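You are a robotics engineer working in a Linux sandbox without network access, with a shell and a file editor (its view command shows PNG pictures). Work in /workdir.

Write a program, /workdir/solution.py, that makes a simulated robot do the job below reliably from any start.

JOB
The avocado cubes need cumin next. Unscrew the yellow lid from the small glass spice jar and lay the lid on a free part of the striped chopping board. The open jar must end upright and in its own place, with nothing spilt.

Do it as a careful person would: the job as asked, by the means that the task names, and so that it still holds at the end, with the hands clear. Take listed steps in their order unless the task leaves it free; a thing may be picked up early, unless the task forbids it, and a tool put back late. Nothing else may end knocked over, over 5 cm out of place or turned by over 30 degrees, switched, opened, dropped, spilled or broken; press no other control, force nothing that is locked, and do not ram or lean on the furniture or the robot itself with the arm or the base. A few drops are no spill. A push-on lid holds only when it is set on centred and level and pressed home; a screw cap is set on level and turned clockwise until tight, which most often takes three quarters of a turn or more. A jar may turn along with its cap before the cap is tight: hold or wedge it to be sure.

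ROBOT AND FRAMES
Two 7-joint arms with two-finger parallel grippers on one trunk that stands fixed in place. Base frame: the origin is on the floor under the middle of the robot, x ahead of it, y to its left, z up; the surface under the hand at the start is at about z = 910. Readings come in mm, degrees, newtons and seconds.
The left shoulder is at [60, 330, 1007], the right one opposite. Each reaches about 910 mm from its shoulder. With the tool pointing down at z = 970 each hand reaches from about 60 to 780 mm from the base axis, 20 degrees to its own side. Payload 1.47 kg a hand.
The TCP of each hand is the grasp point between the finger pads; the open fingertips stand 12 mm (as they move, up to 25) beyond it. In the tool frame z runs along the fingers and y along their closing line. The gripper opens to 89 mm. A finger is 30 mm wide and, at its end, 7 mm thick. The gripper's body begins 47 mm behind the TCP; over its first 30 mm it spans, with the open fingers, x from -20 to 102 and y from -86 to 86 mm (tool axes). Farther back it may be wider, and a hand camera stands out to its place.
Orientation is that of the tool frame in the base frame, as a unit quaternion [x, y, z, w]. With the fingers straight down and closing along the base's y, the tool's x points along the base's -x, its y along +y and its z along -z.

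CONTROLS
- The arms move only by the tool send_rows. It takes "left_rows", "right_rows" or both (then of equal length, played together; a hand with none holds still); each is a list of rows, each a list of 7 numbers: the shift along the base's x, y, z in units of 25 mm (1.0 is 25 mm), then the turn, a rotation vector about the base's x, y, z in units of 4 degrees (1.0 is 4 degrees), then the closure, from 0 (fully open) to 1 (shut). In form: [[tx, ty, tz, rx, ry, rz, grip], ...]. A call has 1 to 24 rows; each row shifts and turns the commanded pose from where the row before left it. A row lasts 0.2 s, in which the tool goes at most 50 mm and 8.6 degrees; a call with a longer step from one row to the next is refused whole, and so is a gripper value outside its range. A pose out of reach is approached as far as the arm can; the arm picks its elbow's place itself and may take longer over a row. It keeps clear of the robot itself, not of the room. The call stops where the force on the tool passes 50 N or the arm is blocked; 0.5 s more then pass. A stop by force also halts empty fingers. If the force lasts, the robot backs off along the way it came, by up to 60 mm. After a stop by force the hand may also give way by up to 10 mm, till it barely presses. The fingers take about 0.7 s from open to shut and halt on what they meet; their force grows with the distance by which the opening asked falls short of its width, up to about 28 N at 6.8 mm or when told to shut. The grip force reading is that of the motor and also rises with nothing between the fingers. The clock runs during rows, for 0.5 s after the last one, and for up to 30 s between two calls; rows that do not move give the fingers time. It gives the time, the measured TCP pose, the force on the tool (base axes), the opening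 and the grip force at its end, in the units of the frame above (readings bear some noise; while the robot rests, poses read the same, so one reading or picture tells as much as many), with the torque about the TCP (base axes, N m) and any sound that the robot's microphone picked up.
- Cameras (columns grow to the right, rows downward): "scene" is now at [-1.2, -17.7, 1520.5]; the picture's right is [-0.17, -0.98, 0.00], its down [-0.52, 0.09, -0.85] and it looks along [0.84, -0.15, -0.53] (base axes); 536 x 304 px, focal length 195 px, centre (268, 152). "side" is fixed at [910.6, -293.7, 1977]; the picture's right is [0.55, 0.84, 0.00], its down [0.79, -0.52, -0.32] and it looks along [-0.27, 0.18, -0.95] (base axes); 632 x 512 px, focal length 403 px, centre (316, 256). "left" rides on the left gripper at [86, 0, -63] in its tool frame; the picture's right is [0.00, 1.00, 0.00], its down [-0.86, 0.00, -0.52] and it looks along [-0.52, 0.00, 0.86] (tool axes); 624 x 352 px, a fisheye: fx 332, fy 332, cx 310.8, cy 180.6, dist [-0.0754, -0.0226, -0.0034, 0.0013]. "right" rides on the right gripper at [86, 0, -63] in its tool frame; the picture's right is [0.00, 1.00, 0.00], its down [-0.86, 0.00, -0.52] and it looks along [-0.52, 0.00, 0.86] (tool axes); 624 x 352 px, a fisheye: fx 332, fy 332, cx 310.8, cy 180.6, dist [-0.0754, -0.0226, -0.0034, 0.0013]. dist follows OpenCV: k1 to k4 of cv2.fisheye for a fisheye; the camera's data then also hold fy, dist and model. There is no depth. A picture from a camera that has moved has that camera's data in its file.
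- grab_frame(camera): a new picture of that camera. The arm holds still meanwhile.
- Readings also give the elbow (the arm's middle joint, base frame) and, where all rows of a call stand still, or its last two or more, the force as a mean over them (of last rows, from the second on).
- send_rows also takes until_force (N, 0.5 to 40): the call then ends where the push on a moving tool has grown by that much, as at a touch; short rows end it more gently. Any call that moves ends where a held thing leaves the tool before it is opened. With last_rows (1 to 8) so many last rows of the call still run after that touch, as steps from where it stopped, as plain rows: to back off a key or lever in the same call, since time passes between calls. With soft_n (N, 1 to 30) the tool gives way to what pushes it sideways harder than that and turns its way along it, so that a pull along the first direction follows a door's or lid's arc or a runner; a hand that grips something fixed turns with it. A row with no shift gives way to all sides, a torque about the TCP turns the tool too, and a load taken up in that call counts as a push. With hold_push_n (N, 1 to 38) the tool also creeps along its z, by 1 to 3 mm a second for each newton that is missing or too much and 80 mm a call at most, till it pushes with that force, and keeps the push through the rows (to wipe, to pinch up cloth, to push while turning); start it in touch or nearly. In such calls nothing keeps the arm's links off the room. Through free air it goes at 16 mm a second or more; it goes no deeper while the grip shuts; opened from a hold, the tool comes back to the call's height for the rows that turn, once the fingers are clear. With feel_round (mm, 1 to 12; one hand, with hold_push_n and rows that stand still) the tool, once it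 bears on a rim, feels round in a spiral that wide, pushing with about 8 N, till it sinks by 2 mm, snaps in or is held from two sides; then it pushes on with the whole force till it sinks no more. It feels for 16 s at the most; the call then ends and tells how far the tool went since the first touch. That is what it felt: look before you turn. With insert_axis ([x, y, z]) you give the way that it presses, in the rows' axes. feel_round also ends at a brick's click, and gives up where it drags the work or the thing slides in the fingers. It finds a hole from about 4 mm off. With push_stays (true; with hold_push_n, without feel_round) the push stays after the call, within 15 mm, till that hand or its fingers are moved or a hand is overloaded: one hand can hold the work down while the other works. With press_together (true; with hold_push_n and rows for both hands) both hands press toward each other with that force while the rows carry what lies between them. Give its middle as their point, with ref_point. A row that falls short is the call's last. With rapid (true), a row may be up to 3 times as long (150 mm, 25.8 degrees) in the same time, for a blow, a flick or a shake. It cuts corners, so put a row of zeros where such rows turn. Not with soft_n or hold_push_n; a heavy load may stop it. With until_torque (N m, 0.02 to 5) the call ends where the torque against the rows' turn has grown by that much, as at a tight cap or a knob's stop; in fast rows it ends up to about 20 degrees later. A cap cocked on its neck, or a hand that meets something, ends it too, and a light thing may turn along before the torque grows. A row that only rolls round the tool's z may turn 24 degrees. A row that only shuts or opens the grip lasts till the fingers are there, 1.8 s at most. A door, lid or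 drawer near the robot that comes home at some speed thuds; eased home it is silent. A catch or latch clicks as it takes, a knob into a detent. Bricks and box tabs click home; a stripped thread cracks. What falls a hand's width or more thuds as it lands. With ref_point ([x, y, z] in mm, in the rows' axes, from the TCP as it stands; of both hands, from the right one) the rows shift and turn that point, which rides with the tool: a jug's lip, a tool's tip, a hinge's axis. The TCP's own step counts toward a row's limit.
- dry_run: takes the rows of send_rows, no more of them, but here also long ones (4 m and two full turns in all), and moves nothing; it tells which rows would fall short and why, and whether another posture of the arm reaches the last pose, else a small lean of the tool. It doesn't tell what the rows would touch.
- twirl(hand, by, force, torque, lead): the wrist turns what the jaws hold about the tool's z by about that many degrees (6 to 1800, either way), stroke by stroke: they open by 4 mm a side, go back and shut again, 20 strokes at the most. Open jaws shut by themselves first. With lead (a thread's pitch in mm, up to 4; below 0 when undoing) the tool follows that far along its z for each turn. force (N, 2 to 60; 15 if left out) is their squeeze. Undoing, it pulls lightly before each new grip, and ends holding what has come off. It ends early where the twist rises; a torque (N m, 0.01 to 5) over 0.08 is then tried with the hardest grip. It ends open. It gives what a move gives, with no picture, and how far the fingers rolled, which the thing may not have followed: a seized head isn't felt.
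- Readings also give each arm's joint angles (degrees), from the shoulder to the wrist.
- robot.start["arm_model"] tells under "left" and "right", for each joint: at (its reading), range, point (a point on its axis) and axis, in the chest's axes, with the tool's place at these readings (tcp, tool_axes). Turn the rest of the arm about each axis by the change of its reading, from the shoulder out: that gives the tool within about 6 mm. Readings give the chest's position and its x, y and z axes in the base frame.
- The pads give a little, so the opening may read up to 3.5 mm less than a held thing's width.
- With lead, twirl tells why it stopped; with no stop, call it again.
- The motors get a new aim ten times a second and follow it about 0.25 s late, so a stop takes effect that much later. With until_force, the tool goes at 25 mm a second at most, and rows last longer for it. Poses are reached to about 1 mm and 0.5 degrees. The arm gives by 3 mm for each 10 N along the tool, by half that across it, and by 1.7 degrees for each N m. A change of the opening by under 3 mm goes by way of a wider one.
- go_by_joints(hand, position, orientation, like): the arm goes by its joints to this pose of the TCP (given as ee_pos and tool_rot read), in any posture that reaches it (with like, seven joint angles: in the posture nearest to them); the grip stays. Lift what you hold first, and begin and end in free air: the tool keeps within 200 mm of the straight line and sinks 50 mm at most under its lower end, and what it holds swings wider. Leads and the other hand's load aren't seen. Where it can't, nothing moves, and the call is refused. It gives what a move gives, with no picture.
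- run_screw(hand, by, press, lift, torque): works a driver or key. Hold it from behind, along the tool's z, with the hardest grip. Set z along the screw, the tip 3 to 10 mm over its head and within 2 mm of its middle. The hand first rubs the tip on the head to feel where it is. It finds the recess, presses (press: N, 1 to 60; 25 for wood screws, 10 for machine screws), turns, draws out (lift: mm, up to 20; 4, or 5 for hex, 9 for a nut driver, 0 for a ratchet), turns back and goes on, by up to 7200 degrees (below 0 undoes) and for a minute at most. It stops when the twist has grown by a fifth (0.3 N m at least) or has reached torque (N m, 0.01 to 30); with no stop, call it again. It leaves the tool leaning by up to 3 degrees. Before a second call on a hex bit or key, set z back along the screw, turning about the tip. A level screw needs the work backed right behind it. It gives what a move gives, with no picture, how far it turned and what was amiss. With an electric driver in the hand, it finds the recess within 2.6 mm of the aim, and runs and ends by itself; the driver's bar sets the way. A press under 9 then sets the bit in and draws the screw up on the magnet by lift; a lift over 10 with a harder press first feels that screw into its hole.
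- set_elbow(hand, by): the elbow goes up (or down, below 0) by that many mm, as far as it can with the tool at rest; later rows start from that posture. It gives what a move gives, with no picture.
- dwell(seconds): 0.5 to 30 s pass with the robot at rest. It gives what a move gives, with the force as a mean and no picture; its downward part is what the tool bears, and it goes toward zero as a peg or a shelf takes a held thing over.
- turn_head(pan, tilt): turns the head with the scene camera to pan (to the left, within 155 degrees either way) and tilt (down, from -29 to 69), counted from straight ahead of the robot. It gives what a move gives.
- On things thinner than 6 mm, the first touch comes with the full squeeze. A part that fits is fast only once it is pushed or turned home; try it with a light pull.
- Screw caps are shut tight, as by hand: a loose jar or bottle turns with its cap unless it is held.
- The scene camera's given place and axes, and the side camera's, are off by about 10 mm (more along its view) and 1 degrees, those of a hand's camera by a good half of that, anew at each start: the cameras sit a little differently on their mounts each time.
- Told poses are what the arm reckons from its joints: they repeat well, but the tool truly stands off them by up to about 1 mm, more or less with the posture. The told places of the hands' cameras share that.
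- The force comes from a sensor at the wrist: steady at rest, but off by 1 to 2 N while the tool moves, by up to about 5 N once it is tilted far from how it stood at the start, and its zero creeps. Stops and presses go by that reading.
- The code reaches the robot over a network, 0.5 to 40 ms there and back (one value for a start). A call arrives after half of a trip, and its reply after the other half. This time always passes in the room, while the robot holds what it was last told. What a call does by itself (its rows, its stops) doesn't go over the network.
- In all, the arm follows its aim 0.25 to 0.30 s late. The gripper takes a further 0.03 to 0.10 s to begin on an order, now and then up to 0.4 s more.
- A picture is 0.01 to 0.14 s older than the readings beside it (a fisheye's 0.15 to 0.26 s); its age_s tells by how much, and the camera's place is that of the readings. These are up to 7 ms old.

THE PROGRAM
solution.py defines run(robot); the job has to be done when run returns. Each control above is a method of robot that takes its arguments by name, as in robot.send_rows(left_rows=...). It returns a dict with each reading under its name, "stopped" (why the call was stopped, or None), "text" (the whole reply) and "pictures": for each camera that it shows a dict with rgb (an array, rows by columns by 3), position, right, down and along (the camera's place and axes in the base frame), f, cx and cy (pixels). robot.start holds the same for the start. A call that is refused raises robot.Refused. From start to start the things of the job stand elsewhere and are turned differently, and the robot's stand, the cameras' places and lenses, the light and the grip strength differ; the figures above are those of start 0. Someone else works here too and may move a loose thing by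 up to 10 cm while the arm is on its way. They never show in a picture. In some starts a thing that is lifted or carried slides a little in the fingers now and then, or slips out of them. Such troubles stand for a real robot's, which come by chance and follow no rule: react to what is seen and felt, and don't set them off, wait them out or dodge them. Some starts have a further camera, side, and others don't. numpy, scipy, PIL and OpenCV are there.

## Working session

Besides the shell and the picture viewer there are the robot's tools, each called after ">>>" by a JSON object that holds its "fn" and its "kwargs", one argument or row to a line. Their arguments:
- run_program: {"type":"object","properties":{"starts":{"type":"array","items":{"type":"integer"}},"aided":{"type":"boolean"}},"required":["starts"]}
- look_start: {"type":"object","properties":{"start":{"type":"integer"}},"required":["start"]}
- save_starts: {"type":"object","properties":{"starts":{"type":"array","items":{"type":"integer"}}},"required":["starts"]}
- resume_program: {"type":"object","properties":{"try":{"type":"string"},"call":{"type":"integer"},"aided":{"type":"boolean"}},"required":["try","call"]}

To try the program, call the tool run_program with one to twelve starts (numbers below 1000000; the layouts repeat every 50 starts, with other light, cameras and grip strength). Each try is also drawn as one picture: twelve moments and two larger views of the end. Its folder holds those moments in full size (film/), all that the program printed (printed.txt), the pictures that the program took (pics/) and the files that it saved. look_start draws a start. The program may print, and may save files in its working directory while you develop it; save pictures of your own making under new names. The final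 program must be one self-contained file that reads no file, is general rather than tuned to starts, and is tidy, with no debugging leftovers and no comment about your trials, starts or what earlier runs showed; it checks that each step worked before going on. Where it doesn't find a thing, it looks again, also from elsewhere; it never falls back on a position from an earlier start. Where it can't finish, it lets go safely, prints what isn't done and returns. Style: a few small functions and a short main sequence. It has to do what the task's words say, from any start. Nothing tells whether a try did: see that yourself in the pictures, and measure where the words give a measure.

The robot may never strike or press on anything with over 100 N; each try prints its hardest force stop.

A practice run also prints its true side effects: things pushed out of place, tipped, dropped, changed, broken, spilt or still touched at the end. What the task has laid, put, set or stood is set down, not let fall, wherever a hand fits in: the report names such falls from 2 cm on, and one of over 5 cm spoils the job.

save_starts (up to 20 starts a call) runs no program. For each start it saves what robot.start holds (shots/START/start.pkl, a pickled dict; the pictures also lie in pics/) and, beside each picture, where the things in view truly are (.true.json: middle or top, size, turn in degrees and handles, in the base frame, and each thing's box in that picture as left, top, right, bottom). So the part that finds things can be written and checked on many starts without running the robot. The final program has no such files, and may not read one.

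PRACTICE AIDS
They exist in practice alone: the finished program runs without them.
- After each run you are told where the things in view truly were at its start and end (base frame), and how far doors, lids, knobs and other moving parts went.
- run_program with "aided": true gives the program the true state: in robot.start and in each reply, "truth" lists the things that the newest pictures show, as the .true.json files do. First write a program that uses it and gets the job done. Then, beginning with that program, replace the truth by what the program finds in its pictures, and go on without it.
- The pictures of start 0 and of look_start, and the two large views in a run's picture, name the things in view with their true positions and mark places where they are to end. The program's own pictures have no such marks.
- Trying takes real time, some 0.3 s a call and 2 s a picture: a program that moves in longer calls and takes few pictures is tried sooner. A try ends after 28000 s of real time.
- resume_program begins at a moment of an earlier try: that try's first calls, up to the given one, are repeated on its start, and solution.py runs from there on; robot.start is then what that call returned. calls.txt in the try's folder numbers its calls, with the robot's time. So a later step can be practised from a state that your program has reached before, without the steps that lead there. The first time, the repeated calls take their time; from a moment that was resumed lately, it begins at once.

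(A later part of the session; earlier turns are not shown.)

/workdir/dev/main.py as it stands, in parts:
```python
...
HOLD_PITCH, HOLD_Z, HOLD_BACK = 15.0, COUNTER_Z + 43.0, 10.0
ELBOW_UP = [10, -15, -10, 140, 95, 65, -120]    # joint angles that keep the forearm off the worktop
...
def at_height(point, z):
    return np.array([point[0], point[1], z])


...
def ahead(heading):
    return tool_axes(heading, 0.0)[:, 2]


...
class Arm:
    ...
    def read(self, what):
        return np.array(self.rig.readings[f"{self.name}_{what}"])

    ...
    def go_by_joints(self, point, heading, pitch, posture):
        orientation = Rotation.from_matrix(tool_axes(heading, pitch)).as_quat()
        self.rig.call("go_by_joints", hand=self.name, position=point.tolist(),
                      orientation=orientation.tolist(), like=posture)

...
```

```bash
cd /workdir && for d in runs/026_*; do echo $d $(grep "   pull" $d/log.txt | awk '{print $2}') "| Fz" $(grep "   pull" $d/log.txt | sed 's/\] left.*//' | awk '{print $NF}'); done; sed -n '/lift_if_free.*True/,$p' runs/026_start111/log.txt | grep -v " 440 \|^jar_st" | cut -c1-150 | head -16
```

```text
runs/026_start101 0.8 0.9 0.0 3.4 | Fz -6.6 -7.1 -3.1 -1.1
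runs/026_start108 0.0 0.2 0.0 4.6 | Fz -4.6 -6.7 -4.2 0.
runs/026_start11 0.4 0.0 0.7 4.6 | Fz -8.1 -2.9 -5.8 0.1
runs/026_start111 0.0 0.2 0.0 3.2 | Fz -4.7 -8.1 -5.5 -0.3
runs/026_start113 0.4 0.0 0.0 3.4 | Fz -7.8 -4.1 -6.5 -2.
runs/026_start13 0.4 1.5 1.4 3.0 | Fz -5.7 -6.7 -6.6 -0.4
lift_if_free t=80 -> True | right [ 448.   119.2 1052.7  -22.4   90.4] w40.0 F[0.  0.2 0. ] q[ 33  26  23  70 -10  86  77]
unscrew t=80 -> True | left [445.6 128.4 952.8 -62.4  14.8] w42.9 F[-1.  -1.3  6.1] q[  -4  -15   10  158  109   61 -143]
  ! 83.3 ['right_rows'] ['stopped in row 15 (right hand): the held thing left the tool; the commanded pose is now the mea']
carry t=83 -> False | right [576.5 -83.9 980.7 -12.2  84.3] w0.0 F[ 0.5 -1.6  0.1] q[13 16 16 96 -9 65 44]
lay_lid t=83 -> False | right [576.5 -83.9 980.7 -12.2  84.3] w0.0 F[ 0.5 -1.6  0.1] q[13 16 16 96 -9 65 44]
  fit 8 right 24 [ 444.7  131.8 1004. ] c=0.09 err [-103.3  150.8   85. ] tilt 0
slide_jar t=98 -> [ 449.8  119.9 1004. ] | left [445.4 128.6 955.8 -62.4  14.8] w42.9 F[ 0.1  0.  -1.3] q[  -4  -15   10  158  109   61 -143]
put_jar_back t=105 -> True | left [ 480.4  299.8 1150.7   -0.1   49.8] w75.9 F[0.3 0.  0. ] q[-47 -52  35 135  45  54 -29]
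  fit 13 right 60 [549.1 -19.1 919. ] c=0.87 err [ 1.1 -0.1  0. ] tilt 0
  fit 14 right 60 [550.4 -18.5 919. ] c=0.83 err [2.4 0.5 0. ] tilt 0
pick_up t=122 -> True | right [550.  -18.3 936.3  32.8  90.2] w38.7 F[ 0.1  0.  -0.2] q[22 23 13 92 -5 65  3]
carry t=128 -> True | right [ 733.1 -329.1  980.7    0.    76.3] w38.7 F[0.1 0.4 0. ] q[ 1 30 -1 78  1 58  0]
spot_is_free t=128 -> True
carry t=129 -> True | right [ 781.8 -330.2  982.1    0.1   76.7] w38.7 F[-0.1  0.1  0.1] q[ 1 44 -1 55  0 68  0]
  ! 131.6 ['right_rows'] ['stopped in row 9 (right hand): the force on the tool changed by as much as was asked; the comma']
set_down t=134 -> True | right [ 768.1 -331.5 1023.6    0.    76.8] w53.9 F[ 0.3  0.  -0.7] q[ 0 40 -1 54  1 72  0]
```

```bash
cd /workdir && wc dev/main.py && sed -n 1,300p dev/main.py
```

```text
  565  2875 24053 dev/main.py
"""Unscrew the spice jar's yellow lid and lay it on a free part of the chopping board.

The left hand holds the jar from the side. The right hand, on the board's side, undoes the lid
from above and lays it down. Lengths are in mm and angles in degrees.
"""
from functools import partial

import cv2
import numpy as np
from scipy.spatial.transform import Rotation

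UP = np.array([0.0, 0.0, 1.0])
COUNTER_Z = 910.0
BOARD_Z = COUNTER_Z + 25.0
JAR_RADIUS = 21.5
LID_RADIUS, LID_HEIGHT = 19.5, 18.0
LID_ON_JAR_Z = COUNTER_Z + 94.0     # the middle of the shut lid
LOOSE_LID_Z = (COUNTER_Z + 9.0, COUNTER_Z + 19.0, BOARD_Z + 9.0)
THREAD_PITCH = 4.5
FULL_OPENING = 89.0
LID_DEPTH = 17.0                    # from the TCP to the middle of a held lid
HOLD_PITCH, HOLD_Z, HOLD_BACK = 15.0, COUNTER_Z + 43.0, 10.0
ELBOW_UP = [10, -15, -10, 140, 95, 65, -120]    # joint angles that keep the forearm off the worktop
PRESS_DEPTH = 3.0                   # keeps the held jar down on the worktop
UPRIGHT_REACH = 625.0               # from the shoulder, for a hand straight above the lid
HOVER_Z = LID_ON_JAR_Z + 53.0
CARRY_Z = BOARD_Z + 46.0
NEAR_CONTRAST, FAR_CONTRAST = 0.35, 0.6     # what a lid must score close up, and in a search


class NotDone(Exception):
    """A step failed and could not be made good."""


# ---------------------------------------------------------------- geometry

def grid(*axes):
    return np.stack(np.meshgrid(*axes, indexing="ij"), axis=-1).astype(float)


def ramp(values, low, high):
    return np.clip((values - low) / (high - low), 0.0, 1.0)


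def at_height(point, z):
    return np.array([point[0], point[1], z])


def apart(a, b):
    """Horizontal distance."""
    return np.linalg.norm((a - b)[..., :2], axis=-1)


def tool_axes(heading, pitch):
    """Tool axes as columns: fingers along the heading, pitched down, closing line level."""
    h, p = np.radians([heading, pitch])
    z = np.array([np.cos(h) * np.cos(p), np.sin(h) * np.cos(p), -np.sin(p)])
    y = np.array([np.sin(h), -np.cos(h), 0.0])
    return np.column_stack([np.cross(y, z), y, z])


def ahead(heading):
    return tool_axes(heading, 0.0)[:, 2]


def half_turn(angle):
    """The same direction as an angle between -180 and 180."""
    return (angle + 180.0) % 360.0 - 180.0


def bearing(origin, point):
    """The heading from one point to another."""
    return np.degrees(np.arctan2(point[1] - origin[1], point[0] - origin[0]))


# ---------------------------------------------------------------- pictures

def sample(view, image, points):
    """The image's values where a 2-D array of points shows; nan outside the picture."""
    x, y, z = ((points - view["position"]) @ view[axis] for axis in ("right", "down", "along"))
    if "dist" in view:
        radius = np.hypot(x, y) + 1e-9
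        angle = np.arctan2(radius, z)
        scale = angle * np.polyval([*view["dist"][::-1], 1.0], angle ** 2) / radius
        scale = np.where(angle < 1.1, scale, 1e3)
    else:
        scale = 1.0 / np.maximum(z, 1e-3)
    pixels = (view["cx"] + view["f"] * x * scale, view["cy"] + view.get("fy", view["f"]) * y * scale)
    u, v = (np.clip(p, -9, 9999).astype(np.float32) for p in pixels)
    return cv2.remap(image.astype(np.float32), u, v, cv2.INTER_LINEAR, borderValue=(np.nan,) * 3)


def best_point(score, points, span):
    """The best-scoring of the points, refined within the span, and its score."""
    steps = grid(*(np.linspace(-s, s, 9 if s else 1) for s in span)).reshape(-1, 3)
    for zoom in (1.0, 0.3, 0.1, 0.0):
        parts = np.array_split(points, len(points) // 20000 + 1)
        values = np.concatenate([score(part) for part in parts])
        best = points[np.argmax(values)]
        points = best + zoom * steps
    return best, float(values.max())


def log_colours(rgb):
    """Per pixel: the logarithms of red over green, of green over blue and of green."""
    red, green, blue = cv2.split(np.log(cv2.GaussianBlur(rgb.astype(np.float32), (0, 0), 0.8) + 8.0))
    return np.dstack([red - green, green - blue, green])


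def counter_colour(view):
    """The worktop's colour in this camera, which stands for the light and the colour cast."""
    patch = grid(np.arange(320, 620, 10), np.arange(-350, 350, 10), [COUNTER_Z])[:, :, 0]
    values = sample(view, log_colours(view["rgb"]), patch).reshape(-1, 3)
    values = values[~np.isnan(values[:, 0])]
    return np.median(values[values[:, 1] > 0.6 * np.percentile(values[:, 1], 80)], axis=0)


def camera_shift(view, tcp, axes):
    """How far a hand camera is off its told place (tool axes), from its open fingers' outline."""
    corners = np.array([[15, 51.4, 2], [15, 51.4, 12], [15, 44.4, 12], [-15, 44.4, 12], [-15, 44.4, -15]])
    outward = np.array([[0, 0.7, 0], [0.4, 0, 0.6], [0, -0.4, 0.6], [0, -0.7, 0]])
    edge = corners[:-1] + np.linspace(0.15, 0.85, 6)[:, None, None] * np.diff(corners, axis=0)
    inner, outer = (np.vstack([*side, *(side * [1, -1, 1])]) for side in (edge - outward, edge + outward))
    light = np.sqrt(cv2.GaussianBlur(view["rgb"][..., 0].astype(np.float32), (0, 0), 1.0))

    def contrast(shifts):
        finger, beside = (sample(view, light, tcp + (side - shifts[:, None]) @ axes.T)
                          for side in (inner, outer))
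        return np.nan_to_num(beside - finger).mean(axis=1)

    return best_point(contrast, grid(*[np.arange(-18, 19)] * 3).reshape(-1, 3), (1.5, 1.5, 1.5))[0]


def lid_contrast(view, colour, margin, centres):
    """How well the colour's edges fit level lids at the centres, from about 0 to 1."""
    angles = np.linspace(0, 2 * np.pi, 32, endpoint=False)
    ring = np.column_stack([np.cos(angles), np.sin(angles), 0 * angles])
    facing = (centres - view["position"]) @ ring.T < -LID_RADIUS

    def step(level, across):
        edge = centres[:, None] + (LID_RADIUS - 1.0) * ring + (LID_HEIGHT / 2 - 0.5) * level
        inner, outer = (sample(view, colour, edge + side * margin * across) for side in (-1, 1))
        return np.nan_to_num(inner - outer)

    level = np.where(facing[..., None], -UP, UP)
    # Where glare whitens the top, the yellow ends at its near rim instead of its far one.
    return (step(level, ring + level) + facing * step(UP, UP - ring)).mean(axis=1)


def fit_lid(view, near, span, heights):
    """The middle of the most lid-like yellow shape within span of a point, and its contrast."""
    red, yellow, _ = cv2.split(view["tint"])
    colour = ramp(yellow, 0.15, 0.7) * ramp(red, 0.02, 0.09) * ramp(red, 0.4, 0.28)
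    offsets, fits = np.arange(-span, span + 1, 4), []
    for z in heights:
        places = grid(near[0] + offsets, near[1] + offsets, [z]).reshape(-1, 3)
        rough, _ = best_point(partial(lid_contrast, view, colour, 4.0), places, (4, 4, 0))
        margin = max(1.5, 2.4 * np.linalg.norm(rough - view["position"]) / view["f"])
        fits.append(best_point(partial(lid_contrast, view, colour, margin), rough[None], (3, 3, 0)))
    return max(fits, key=lambda fit: fit[1])


def see_lid(view, near, span, heights):
    lid, contrast = fit_lid(view, near, span, heights)
    return lid if contrast > NEAR_CONTRAST else None


def shows_wood(view, points):
    """Which points of a 2 mm grid show the board's wood: redder than worktop and avocado."""
    tint = np.nan_to_num(sample(view, view["tint"], points))
    red, yellow, _ = cv2.split(cv2.GaussianBlur(tint, (0, 0), 1.2))
    return (red > 0.025) & (red + 0.15 * yellow > 0.06) & (yellow < 0.65)


def bare_board(view, points):
    """Which points lie on the board's bare top; wood must also hide the worktop beneath them."""
    return shows_wood(view, points) & shows_wood(view, points - (BOARD_Z - COUNTER_Z) * UP)


def free_spot(view, shoulder):
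    """The roomiest bare place on the board within the arm's reach, or None."""
    points = grid(np.arange(400, 950, 2), np.arange(-520, 300, 2), [BOARD_Z])[:, :, 0]
    bare = bare_board(view, points).astype(np.uint8)
    room = 2.0 * cv2.distanceTransform(np.pad(bare, 1), cv2.DIST_L2, 5)[1:-1, 1:-1]
    reach = apart(points, shoulder)
    usable = (room > 38.0) & (reach < 790.0)
    if not usable.any():
        return None
    worth = np.where(usable, np.minimum(room, 55.0) - 0.2 * reach, -np.inf)
    return points.reshape(-1, 3)[np.argmax(worth)]


def spot_is_free(view, spot):
    """Whether the lid and the fingers beside it would meet nothing but bare board."""
    footprint = spot + grid(np.arange(-22, 23, 2), np.arange(-38, 39, 2), [0])[:, :, 0]
    return bare_board(view, footprint).mean() > 0.93


def jar_stands(view, place):
    """Whether the brown of the cumin shows where it would, above the label of an upright jar."""
    front = place + JAR_RADIUS * ahead(bearing(place, view["position"]))
    band = np.array([[at_height(front, COUNTER_Z + height) for height in range(62, 78)]])
    return np.nan_to_num(sample(view, view["tint"], band))[..., 0].mean() > 0.06


# ---------------------------------------------------------------- the robot

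class Rig:
    """The robot with its latest readings and its cameras' corrections."""

    def __init__(self, robot):
        self.robot = robot
        self.readings = robot.start
        self.colour = {name: counter_colour(robot.start["pictures"][name])
                       for name in ("scene", "left", "right")}
        self.left, self.right = Arm(self, "left", 1), Arm(self, "right", -1)

    def call(self, control, **arguments):
        self.readings = getattr(self.robot, control)(**arguments)

    def look(self, camera):
        view = dict(self.robot.grab_frame(camera=camera)["pictures"][camera])
        view["tint"] = log_colours(view["rgb"]) - self.colour[camera]
        return view


class Arm:
    """One arm; its pose is the TCP's place with the fingers' heading and pitch."""

    def __init__(self, rig, name, side):
        self.rig, self.name, self.side = rig, name, side
        self.shoulder = np.array(rig.robot.start["arm_model"][name]["point"][0])
        self.closure = 0.0
        self.shift = camera_shift(rig.robot.start["pictures"][name], self.tcp, self.axes)

    def read(self, what):
        return np.array(self.rig.readings[f"{self.name}_{what}"])

    @property
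    def tcp(self):
        return self.read("ee_pos")

    @property
    def axes(self):
        return Rotation.from_quat(self.read("tool_rot")).as_matrix()

    @property
    def pose(self):
        """The heading counts whole turns as the wrist is wound, so that turning back unwinds it."""
        x, y, z = self.axes.T
        wound = bearing(self.shoulder, self.tcp) + self.side * self.read("joint angles")[6]
        heading = wound + half_turn(np.degrees(np.arctan2(y[0], -y[1])) - wound)
        return np.array([*self.tcp, heading, np.degrees(np.arctan2(-z[2], x[2]))])

    def holds(self, radius):
        return self.closure == 1.0 and abs(self.read("gripper_width") - 2 * radius + 1.0) < 4.5

    def look(self):
        view = self.rig.look(self.name)
        view["position"] = view["position"] + self.axes @ self.shift
        return view

    def send(self, steps, until_force=None):
        """Play steps of shift and turn; tells whether all of them ran."""
        rows = [[*(step[:3] / 25.0), *(step[3:] / 4.0), self.closure] for step in np.array(steps, float)]
        guard = {"until_force": until_force} if until_force else {}
        for first in range(0, len(rows), 24):
            self.rig.call("send_rows", **{f"{self.name}_rows": rows[first:first + 24]}, **guard)
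            if self.rig.readings["stopped"]:
                return False
        return True

    def path_to(self, point, heading=None, pitch=None, step=35.0):
        start = self.pose
        goal = np.array([*point, start[3] if heading is None else heading,
                         start[4] if pitch is None else pitch])
        count = max(np.linalg.norm((goal - start)[:3]) / step, np.linalg.norm((goal - start)[3:]) / 7.0)
        return np.linspace(start, goal, int(count) + 2)[1:]

    def follow(self, path, until_force=None):
        """Go through the poses; tells whether the last one was reached."""
        point, axes, steps = self.tcp, self.axes, []
        for pose in path:
            turn = Rotation.from_matrix(tool_axes(*pose[3:]) @ axes.T).as_rotvec(degrees=True)
            turn *= 8.5 / max(np.linalg.norm(turn), 8.5)
            steps.append([*(pose[:3] - point), *turn])
            point, axes = pose[:3], Rotation.from_rotvec(turn, degrees=True).as_matrix() @ axes
        return self.send(steps, until_force) and np.linalg.norm(self.tcp - point) < 6.0

    def move(self, point, heading=None, pitch=None, step=35.0, until_force=None):
        return self.follow(self.path_to(point, heading, pitch, step), until_force)

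    def go_by_joints(self, point, heading, pitch, posture):
        orientation = Rotation.from_matrix(tool_axes(heading, pitch)).as_quat()
        self.rig.call("go_by_joints", hand=self.name, position=point.tolist(),
                      orientation=orientation.tolist(), like=posture)

    def rise(self, by, rows=1, turn=0.0, until_force=None):
        """Shift along and turn about the vertical from the commanded pose."""
        return self.send([np.array([0, 0, by, 0, 0, turn]) / rows] * rows, until_force)
```

```bash
cd /workdir && sed -n 300,620p dev/main.py
```

```text
        return self.send([np.array([0, 0, by, 0, 0, turn]) / rows] * rows, until_force)

    def open_to(self, opening):
        self.closure = 1.0 - opening / FULL_OPENING
        self.send([np.zeros(6)])

    def grip(self, radius):
        self.open_to(0.0)
        return self.holds(radius)

    def withdraw(self, x=480.0, y=300.0):
        """Go straight up, then to a lookout on the arm's own side."""
        if self.tcp[2] < COUNTER_Z + 130.0:
            self.move(at_height(self.tcp, COUNTER_Z + 135.0), step=20.0)
        self.move((x, self.side * y, COUNTER_Z + 240.0), 0.0, 50.0)


# ---------------------------------------------------------------- finding things

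def lookouts(arm, places):
    """Pictures of the worktop from one place after another on the arm's own side."""
    for x, y in places:
        arm.withdraw(x, y)
        yield arm.look()


def find_spot(arm):
    for view in lookouts(arm, ((640, 300), (500, 300), (640, 140), (640, 430))):
        spot = free_spot(view, arm.shoulder)
        if spot is not None:
            return spot
    raise NotDone("no free part of the board was found within reach")


def find_lid(rig, heights):
    """Search the whole worktop for the lid, with the hands' cameras and the head's."""
    middle, places = np.array([560.0, -40.0]), ((450, 270), (620, 270), (330, 250), (480, 140), (480, 450))
    rig.call("turn_head", pan=0.0, tilt=42.0)
    for views in zip(lookouts(rig.right, places), lookouts(rig.left, places)):
        fits = [fit_lid(view, middle, 440, heights) for view in (*views, rig.look("scene"))]
        lid, contrast = max(fits, key=lambda fit: fit[1])
        if contrast > FAR_CONTRAST:
            rig.left.withdraw(480.0, max(300.0, lid[1] + 260.0))
            rig.right.withdraw(480.0, max(300.0, 220.0 - lid[1]))
            return lid
    raise NotDone("the lid was not found")


# ---------------------------------------------------------------- the jar

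def grip_jar(holder, lid):
    """Close in on the jar from the side, looking at every stage; returns its lid's place or None."""
    slant = np.interp(apart(lid, holder.shoulder), (300, 420, 720, 860), (52, 35, 35, 15))
    heading = bearing(holder.shoulder, lid) - slant
    holder.open_to(76.0)
    holder.go_by_joints(at_height(lid - 110.0 * ahead(heading), HOLD_Z + 140.0), heading, HOLD_PITCH, ELBOW_UP)
    for tolerance, back, above in ((45.0, 65.0, 25.0), (28.0, HOLD_BACK, 0.0), (9.0, HOLD_BACK, 0.0)):
        seen = see_lid(holder.look(), lid, 60, [LID_ON_JAR_Z])
        if seen is None or apart(seen, lid) > tolerance:
            return None
        lid = seen
        if not holder.move(at_height(lid - back * ahead(heading), HOLD_Z + above), heading, HOLD_PITCH,
                           step=12.0 + 0.4 * above):
            return None
    return lid if holder.grip(JAR_RADIUS) else None


def slide_jar(holder, place, goal):
    """Slide the held jar over the worktop; returns where it has got to."""
    offset = place - holder.tcp
    for _ in range(3):
        if holder.holds(JAR_RADIUS) and apart(holder.tcp + offset, goal) > 4.0:
            holder.move(goal - offset, step=5.0, until_force=8.0)
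    return at_height(holder.tcp + offset, LID_ON_JAR_Z)


def back_off(holder):
    holder.open_to(76.0)
    holder.move(holder.tcp - 70.0 * ahead(holder.pose[3]) + 40.0 * UP, step=12.0)


def hold_jar(rig):
    """Grip the jar and bring it within the turning hand's reach; returns its own and its new place."""
    holder, shoulder, home = rig.left, rig.right.shoulder, None
    for _ in range(5):
        lid = grip_jar(holder, find_lid(rig, [LID_ON_JAR_Z]))
        if lid is not None:
            home = lid if home is None else home
            excess = max(apart(lid, shoulder) - UPRIGHT_REACH, 0.0)
            lid = slide_jar(holder, lid, lid + excess * ahead(bearing(lid, shoulder)))
            if holder.holds(JAR_RADIUS):
                holder.rise(-PRESS_DEPTH)
                return home, lid
        back_off(holder)
    raise NotDone("the jar could not be gripped")


def put_jar_back(holder, place, home):
    """Leave the open jar in its own place; tells whether it is seen standing there."""
    holder.rise(PRESS_DEPTH)
    slide_jar(holder, place, home)
    back_off(holder)
    stands = jar_stands(holder.look(), home)
    holder.withdraw()
    return stands


# ---------------------------------------------------------------- unscrewing

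def lift_if_free(turner):
    """Pull lightly on the gripped lid, and lift it clear of the jar if it gives."""
    height = turner.tcp[2]
    turner.rise(4.0, rows=3)
    if turner.tcp[2] > height + 2.0 and turner.rise(23.0, rows=8, until_force=4.0):
        return turner.holds(LID_RADIUS)
    turner.rise(-4.0)
    return False


def look_on_jar(holder, turner, jar):
    """Bring the turning hand above the held jar; returns the place of the lid on it, or None."""
    turner.open_to(58.0)
    if not holder.holds(JAR_RADIUS) or not turner.move(at_height(jar, HOVER_Z), holder.pose[3], 90.0):
        raise NotDone("the hands could not get at the jar and its lid")
    return see_lid(turner.look(), jar, 24, [LID_ON_JAR_Z])


def unscrew(holder, turner, lid, maybe_loose):
    """Turn the lid anticlockwise, in strokes clear of the holding hand; tells whether it is off and held."""
    outward = bearing(turner.shoulder, lid)
    first, last = np.clip(holder.pose[3] + np.array([-40.0, 40.0]), outward - 160.0, outward + 160.0)
    turner.move(at_height(lid, HOVER_Z), first, 90.0)
    for stroke in range(10):
        turner.move(lid + (LID_DEPTH + min(stroke, 3)) * UP, first, 90.0, step=8.0)
        if not turner.grip(LID_RADIUS):
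            return False
        # Turning a lid that sits loose on the neck would drag the jar round, so it is pulled first.
        if stroke > 0 or not maybe_loose:
            turner.rise(THREAD_PITCH * (last - first) / 360.0, rows=12, turn=last - first)
        if lift_if_free(turner):
            return True
        if not turner.holds(LID_RADIUS):
            return False
        turner.open_to(52.0)
    return False


# ---------------------------------------------------------------- the loose lid

def reaching_pitch(arm, point):
    """The steepest pitch at which the hand comfortably reaches a low point."""
    return 90.0 - np.clip((apart(point, arm.shoulder) - 662.0) / 4.8, 0.0, 30.0)


def carry(arm, goal, heading, pitch, jar):
    """Carry the lid low over the worktop, and higher where it passes the jar."""
    path = arm.path_to(goal, heading, pitch, step=20.0)
    path[:, 2] = CARRY_Z + 68.0 * ramp(apart(path[:, :2], jar[:2]), 130.0, 70.0)
    if arm.holds(LID_RADIUS) and abs(path[0, 2] - arm.tcp[2]) > 15.0:
        arm.move(at_height(arm.tcp, path[0, 2]), step=15.0)
    return arm.holds(LID_RADIUS) and arm.follow(path) and arm.holds(LID_RADIUS)


def set_down(arm):
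    """Lower the lid till it touches the board, then let go and rise."""
    rest_z = BOARD_Z + LID_HEIGHT / 2 + LID_DEPTH
    for _ in range(3):
        arm.move(at_height(arm.tcp, rest_z - 12.0), step=3.0, until_force=4.0)
        if arm.rig.readings["stopped"] and arm.tcp[2] < rest_z + 17.0:
            arm.open_to(54.0)
            arm.move(arm.tcp - 60.0 * arm.axes[:, 2], step=15.0)
            return True
    return False


def lay_lid(arm, spot, jar):
    """Lay the held lid on the spot, or on another if that is taken; tells whether it is seen there."""
    for _ in range(3):
        heading, pitch = bearing(arm.shoulder, spot), reaching_pitch(arm, spot)
        above = spot - LID_DEPTH * tool_axes(heading, pitch)[:, 2]
        if carry(arm, above - 50.0 * ahead(heading), heading, pitch, jar) and spot_is_free(arm.look(), spot):
            if carry(arm, above, heading, pitch, jar) and set_down(arm):
                laid = see_lid(arm.look(), spot, 40, [BOARD_Z + LID_HEIGHT / 2])
                return laid is not None and apart(laid, spot) < 15.0
        if not arm.holds(LID_RADIUS):
            return False
        spot = find_spot(arm)
    raise NotDone("the lid could not be laid on the board")


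def pick_up(arm, lid, jar):
    """Take the loose lid from above, near the jar with the hand's flat side to it."""
    heading, pitch = bearing(arm.shoulder, lid), reaching_pitch(arm, lid)
    if apart(lid, jar) < 150.0:
        heading += np.clip(half_turn(bearing(jar, lid) - heading), -150.0, 150.0)
        pitch = 90.0
    along = tool_axes(heading, pitch)[:, 2]
    arm.open_to(62.0)
    for back in (110.0, 45.0):
        reached = arm.move(lid - (LID_DEPTH + back) * along, heading, pitch)
        seen = see_lid(arm.look(), lid, 60, LOOSE_LID_Z)
        if not reached or seen is None or apart(seen, lid) > 0.4 * back:
            return False
        lid = seen
    arm.move(lid - LID_DEPTH * along + 0.15 * (90.0 - pitch) * UP, heading, pitch, step=5.0, until_force=6.0)
    if not arm.grip(LID_RADIUS):
        arm.open_to(62.0)
    return arm.holds(LID_RADIUS)


# ---------------------------------------------------------------- the job

def let_go(arm):
    """Set down whatever the hand still holds, and take it away."""
    if arm.closure == 1.0 and arm.read("gripper_width") > 5.0:
        arm.move(at_height(arm.tcp, COUNTER_Z + 20.0), step=4.0, until_force=4.0)
    arm.open_to(60.0)
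    arm.withdraw()


def open_jar(holder, turner, jar, spot):
    """Bring the held jar's lid to the board, anew if it falls back; tells whether it is seen there."""
    lid = look_on_jar(holder, turner, jar)
    if lid is None:
        raise NotDone("the lid was not seen on the held jar")
    for attempt in range(4):
        if unscrew(holder, turner, lid, maybe_loose=attempt > 0) and lay_lid(turner, spot, jar):
            return True
        let_go(turner)
        if look_on_jar(holder, turner, jar) is None:
            return False
    raise NotDone("the lid did not come off")


def fetch_lost_lid(rig, spot, jar):
    """Find the lid where it has fallen and lay it on the board."""
    for _ in range(6):
        if pick_up(rig.right, find_lid(rig, LOOSE_LID_Z), jar) and lay_lid(rig.right, spot, jar):
            rig.right.withdraw()
            return
    raise NotDone("the lid does not lie on the board")


def do_job(rig):
    spot = find_spot(rig.right)
    home, jar = hold_jar(rig)
    try:
        laid = open_jar(rig.left, rig.right, jar, spot)
    finally:
        let_go(rig.right)
        stands = put_jar_back(rig.left, jar, home)
    if not laid:
        fetch_lost_lid(rig, spot, home)
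    if not stands:
        raise NotDone("the jar was not seen upright in its place")


def run(robot):
    rig = Rig(robot)
    try:
        do_job(rig)
        print("Done: the jar stands open and its lid lies on the board.")
    except (NotDone, robot.Refused) as reason:
        print(f"Not done: {reason}.")
        let_go(rig.right)
        let_go(rig.left)
```

```bash
cd /workdir && awk '{ if (length($0) > 110) print FILENAME": "FNR": "length($0) }' dev/main.py; python3 -m pyflakes dev/main.py 2>&1 | head; python3 - <<'E'
import ast,re
s=open('/workdir/dev/main.py').read()
t=ast.parse(s)
names=[n.name for n in ast.walk(t) if isinstance(n,(ast.FunctionDef,ast.ClassDef))]
for n in t.body:
    if isinstance(n,ast.Assign):
        for x in ast.walk(n.targets[0]):
            if isinstance(x,ast.Name): names.append(x.id)
print([n for n in names if len(re.findall(r'\b'+n+r'\b',s))<2])
E
cp dev/main.py dev/main_v4.py; cp dev/main.py solution.py; grep -n -i -E "truth|open\(|debug|trial|start [0-9]" solution.py
```

```text
dev/main.py: 355: 111
python3.13: No module named pyflakes
['run']
```

```bash
cd /workdir && python3 - <<'E'
p='/workdir/dev/main.py'
s=open(p).read()
old="""    holder.go_by_joints(at_height(lid - 110.0 * ahead(heading), HOLD_Z + 140.0), heading, HOLD_PITCH, ELBOW_UP)
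"""
new="""    standoff = at_height(lid - 110.0 * ahead(heading), HOLD_Z + 140.0)
    holder.go_by_joints(standoff, heading, HOLD_PITCH, ELBOW_UP)
"""
assert old in s
open(p,'w').write(s.replace(old,new))
E
cp dev/main.py solution.py; python3 -c "import ast;ast.parse(open('/workdir/solution.py').read())"; awk '{ if (length($0) > 110) print FNR }' solution.py
```

```text
(no output)
```

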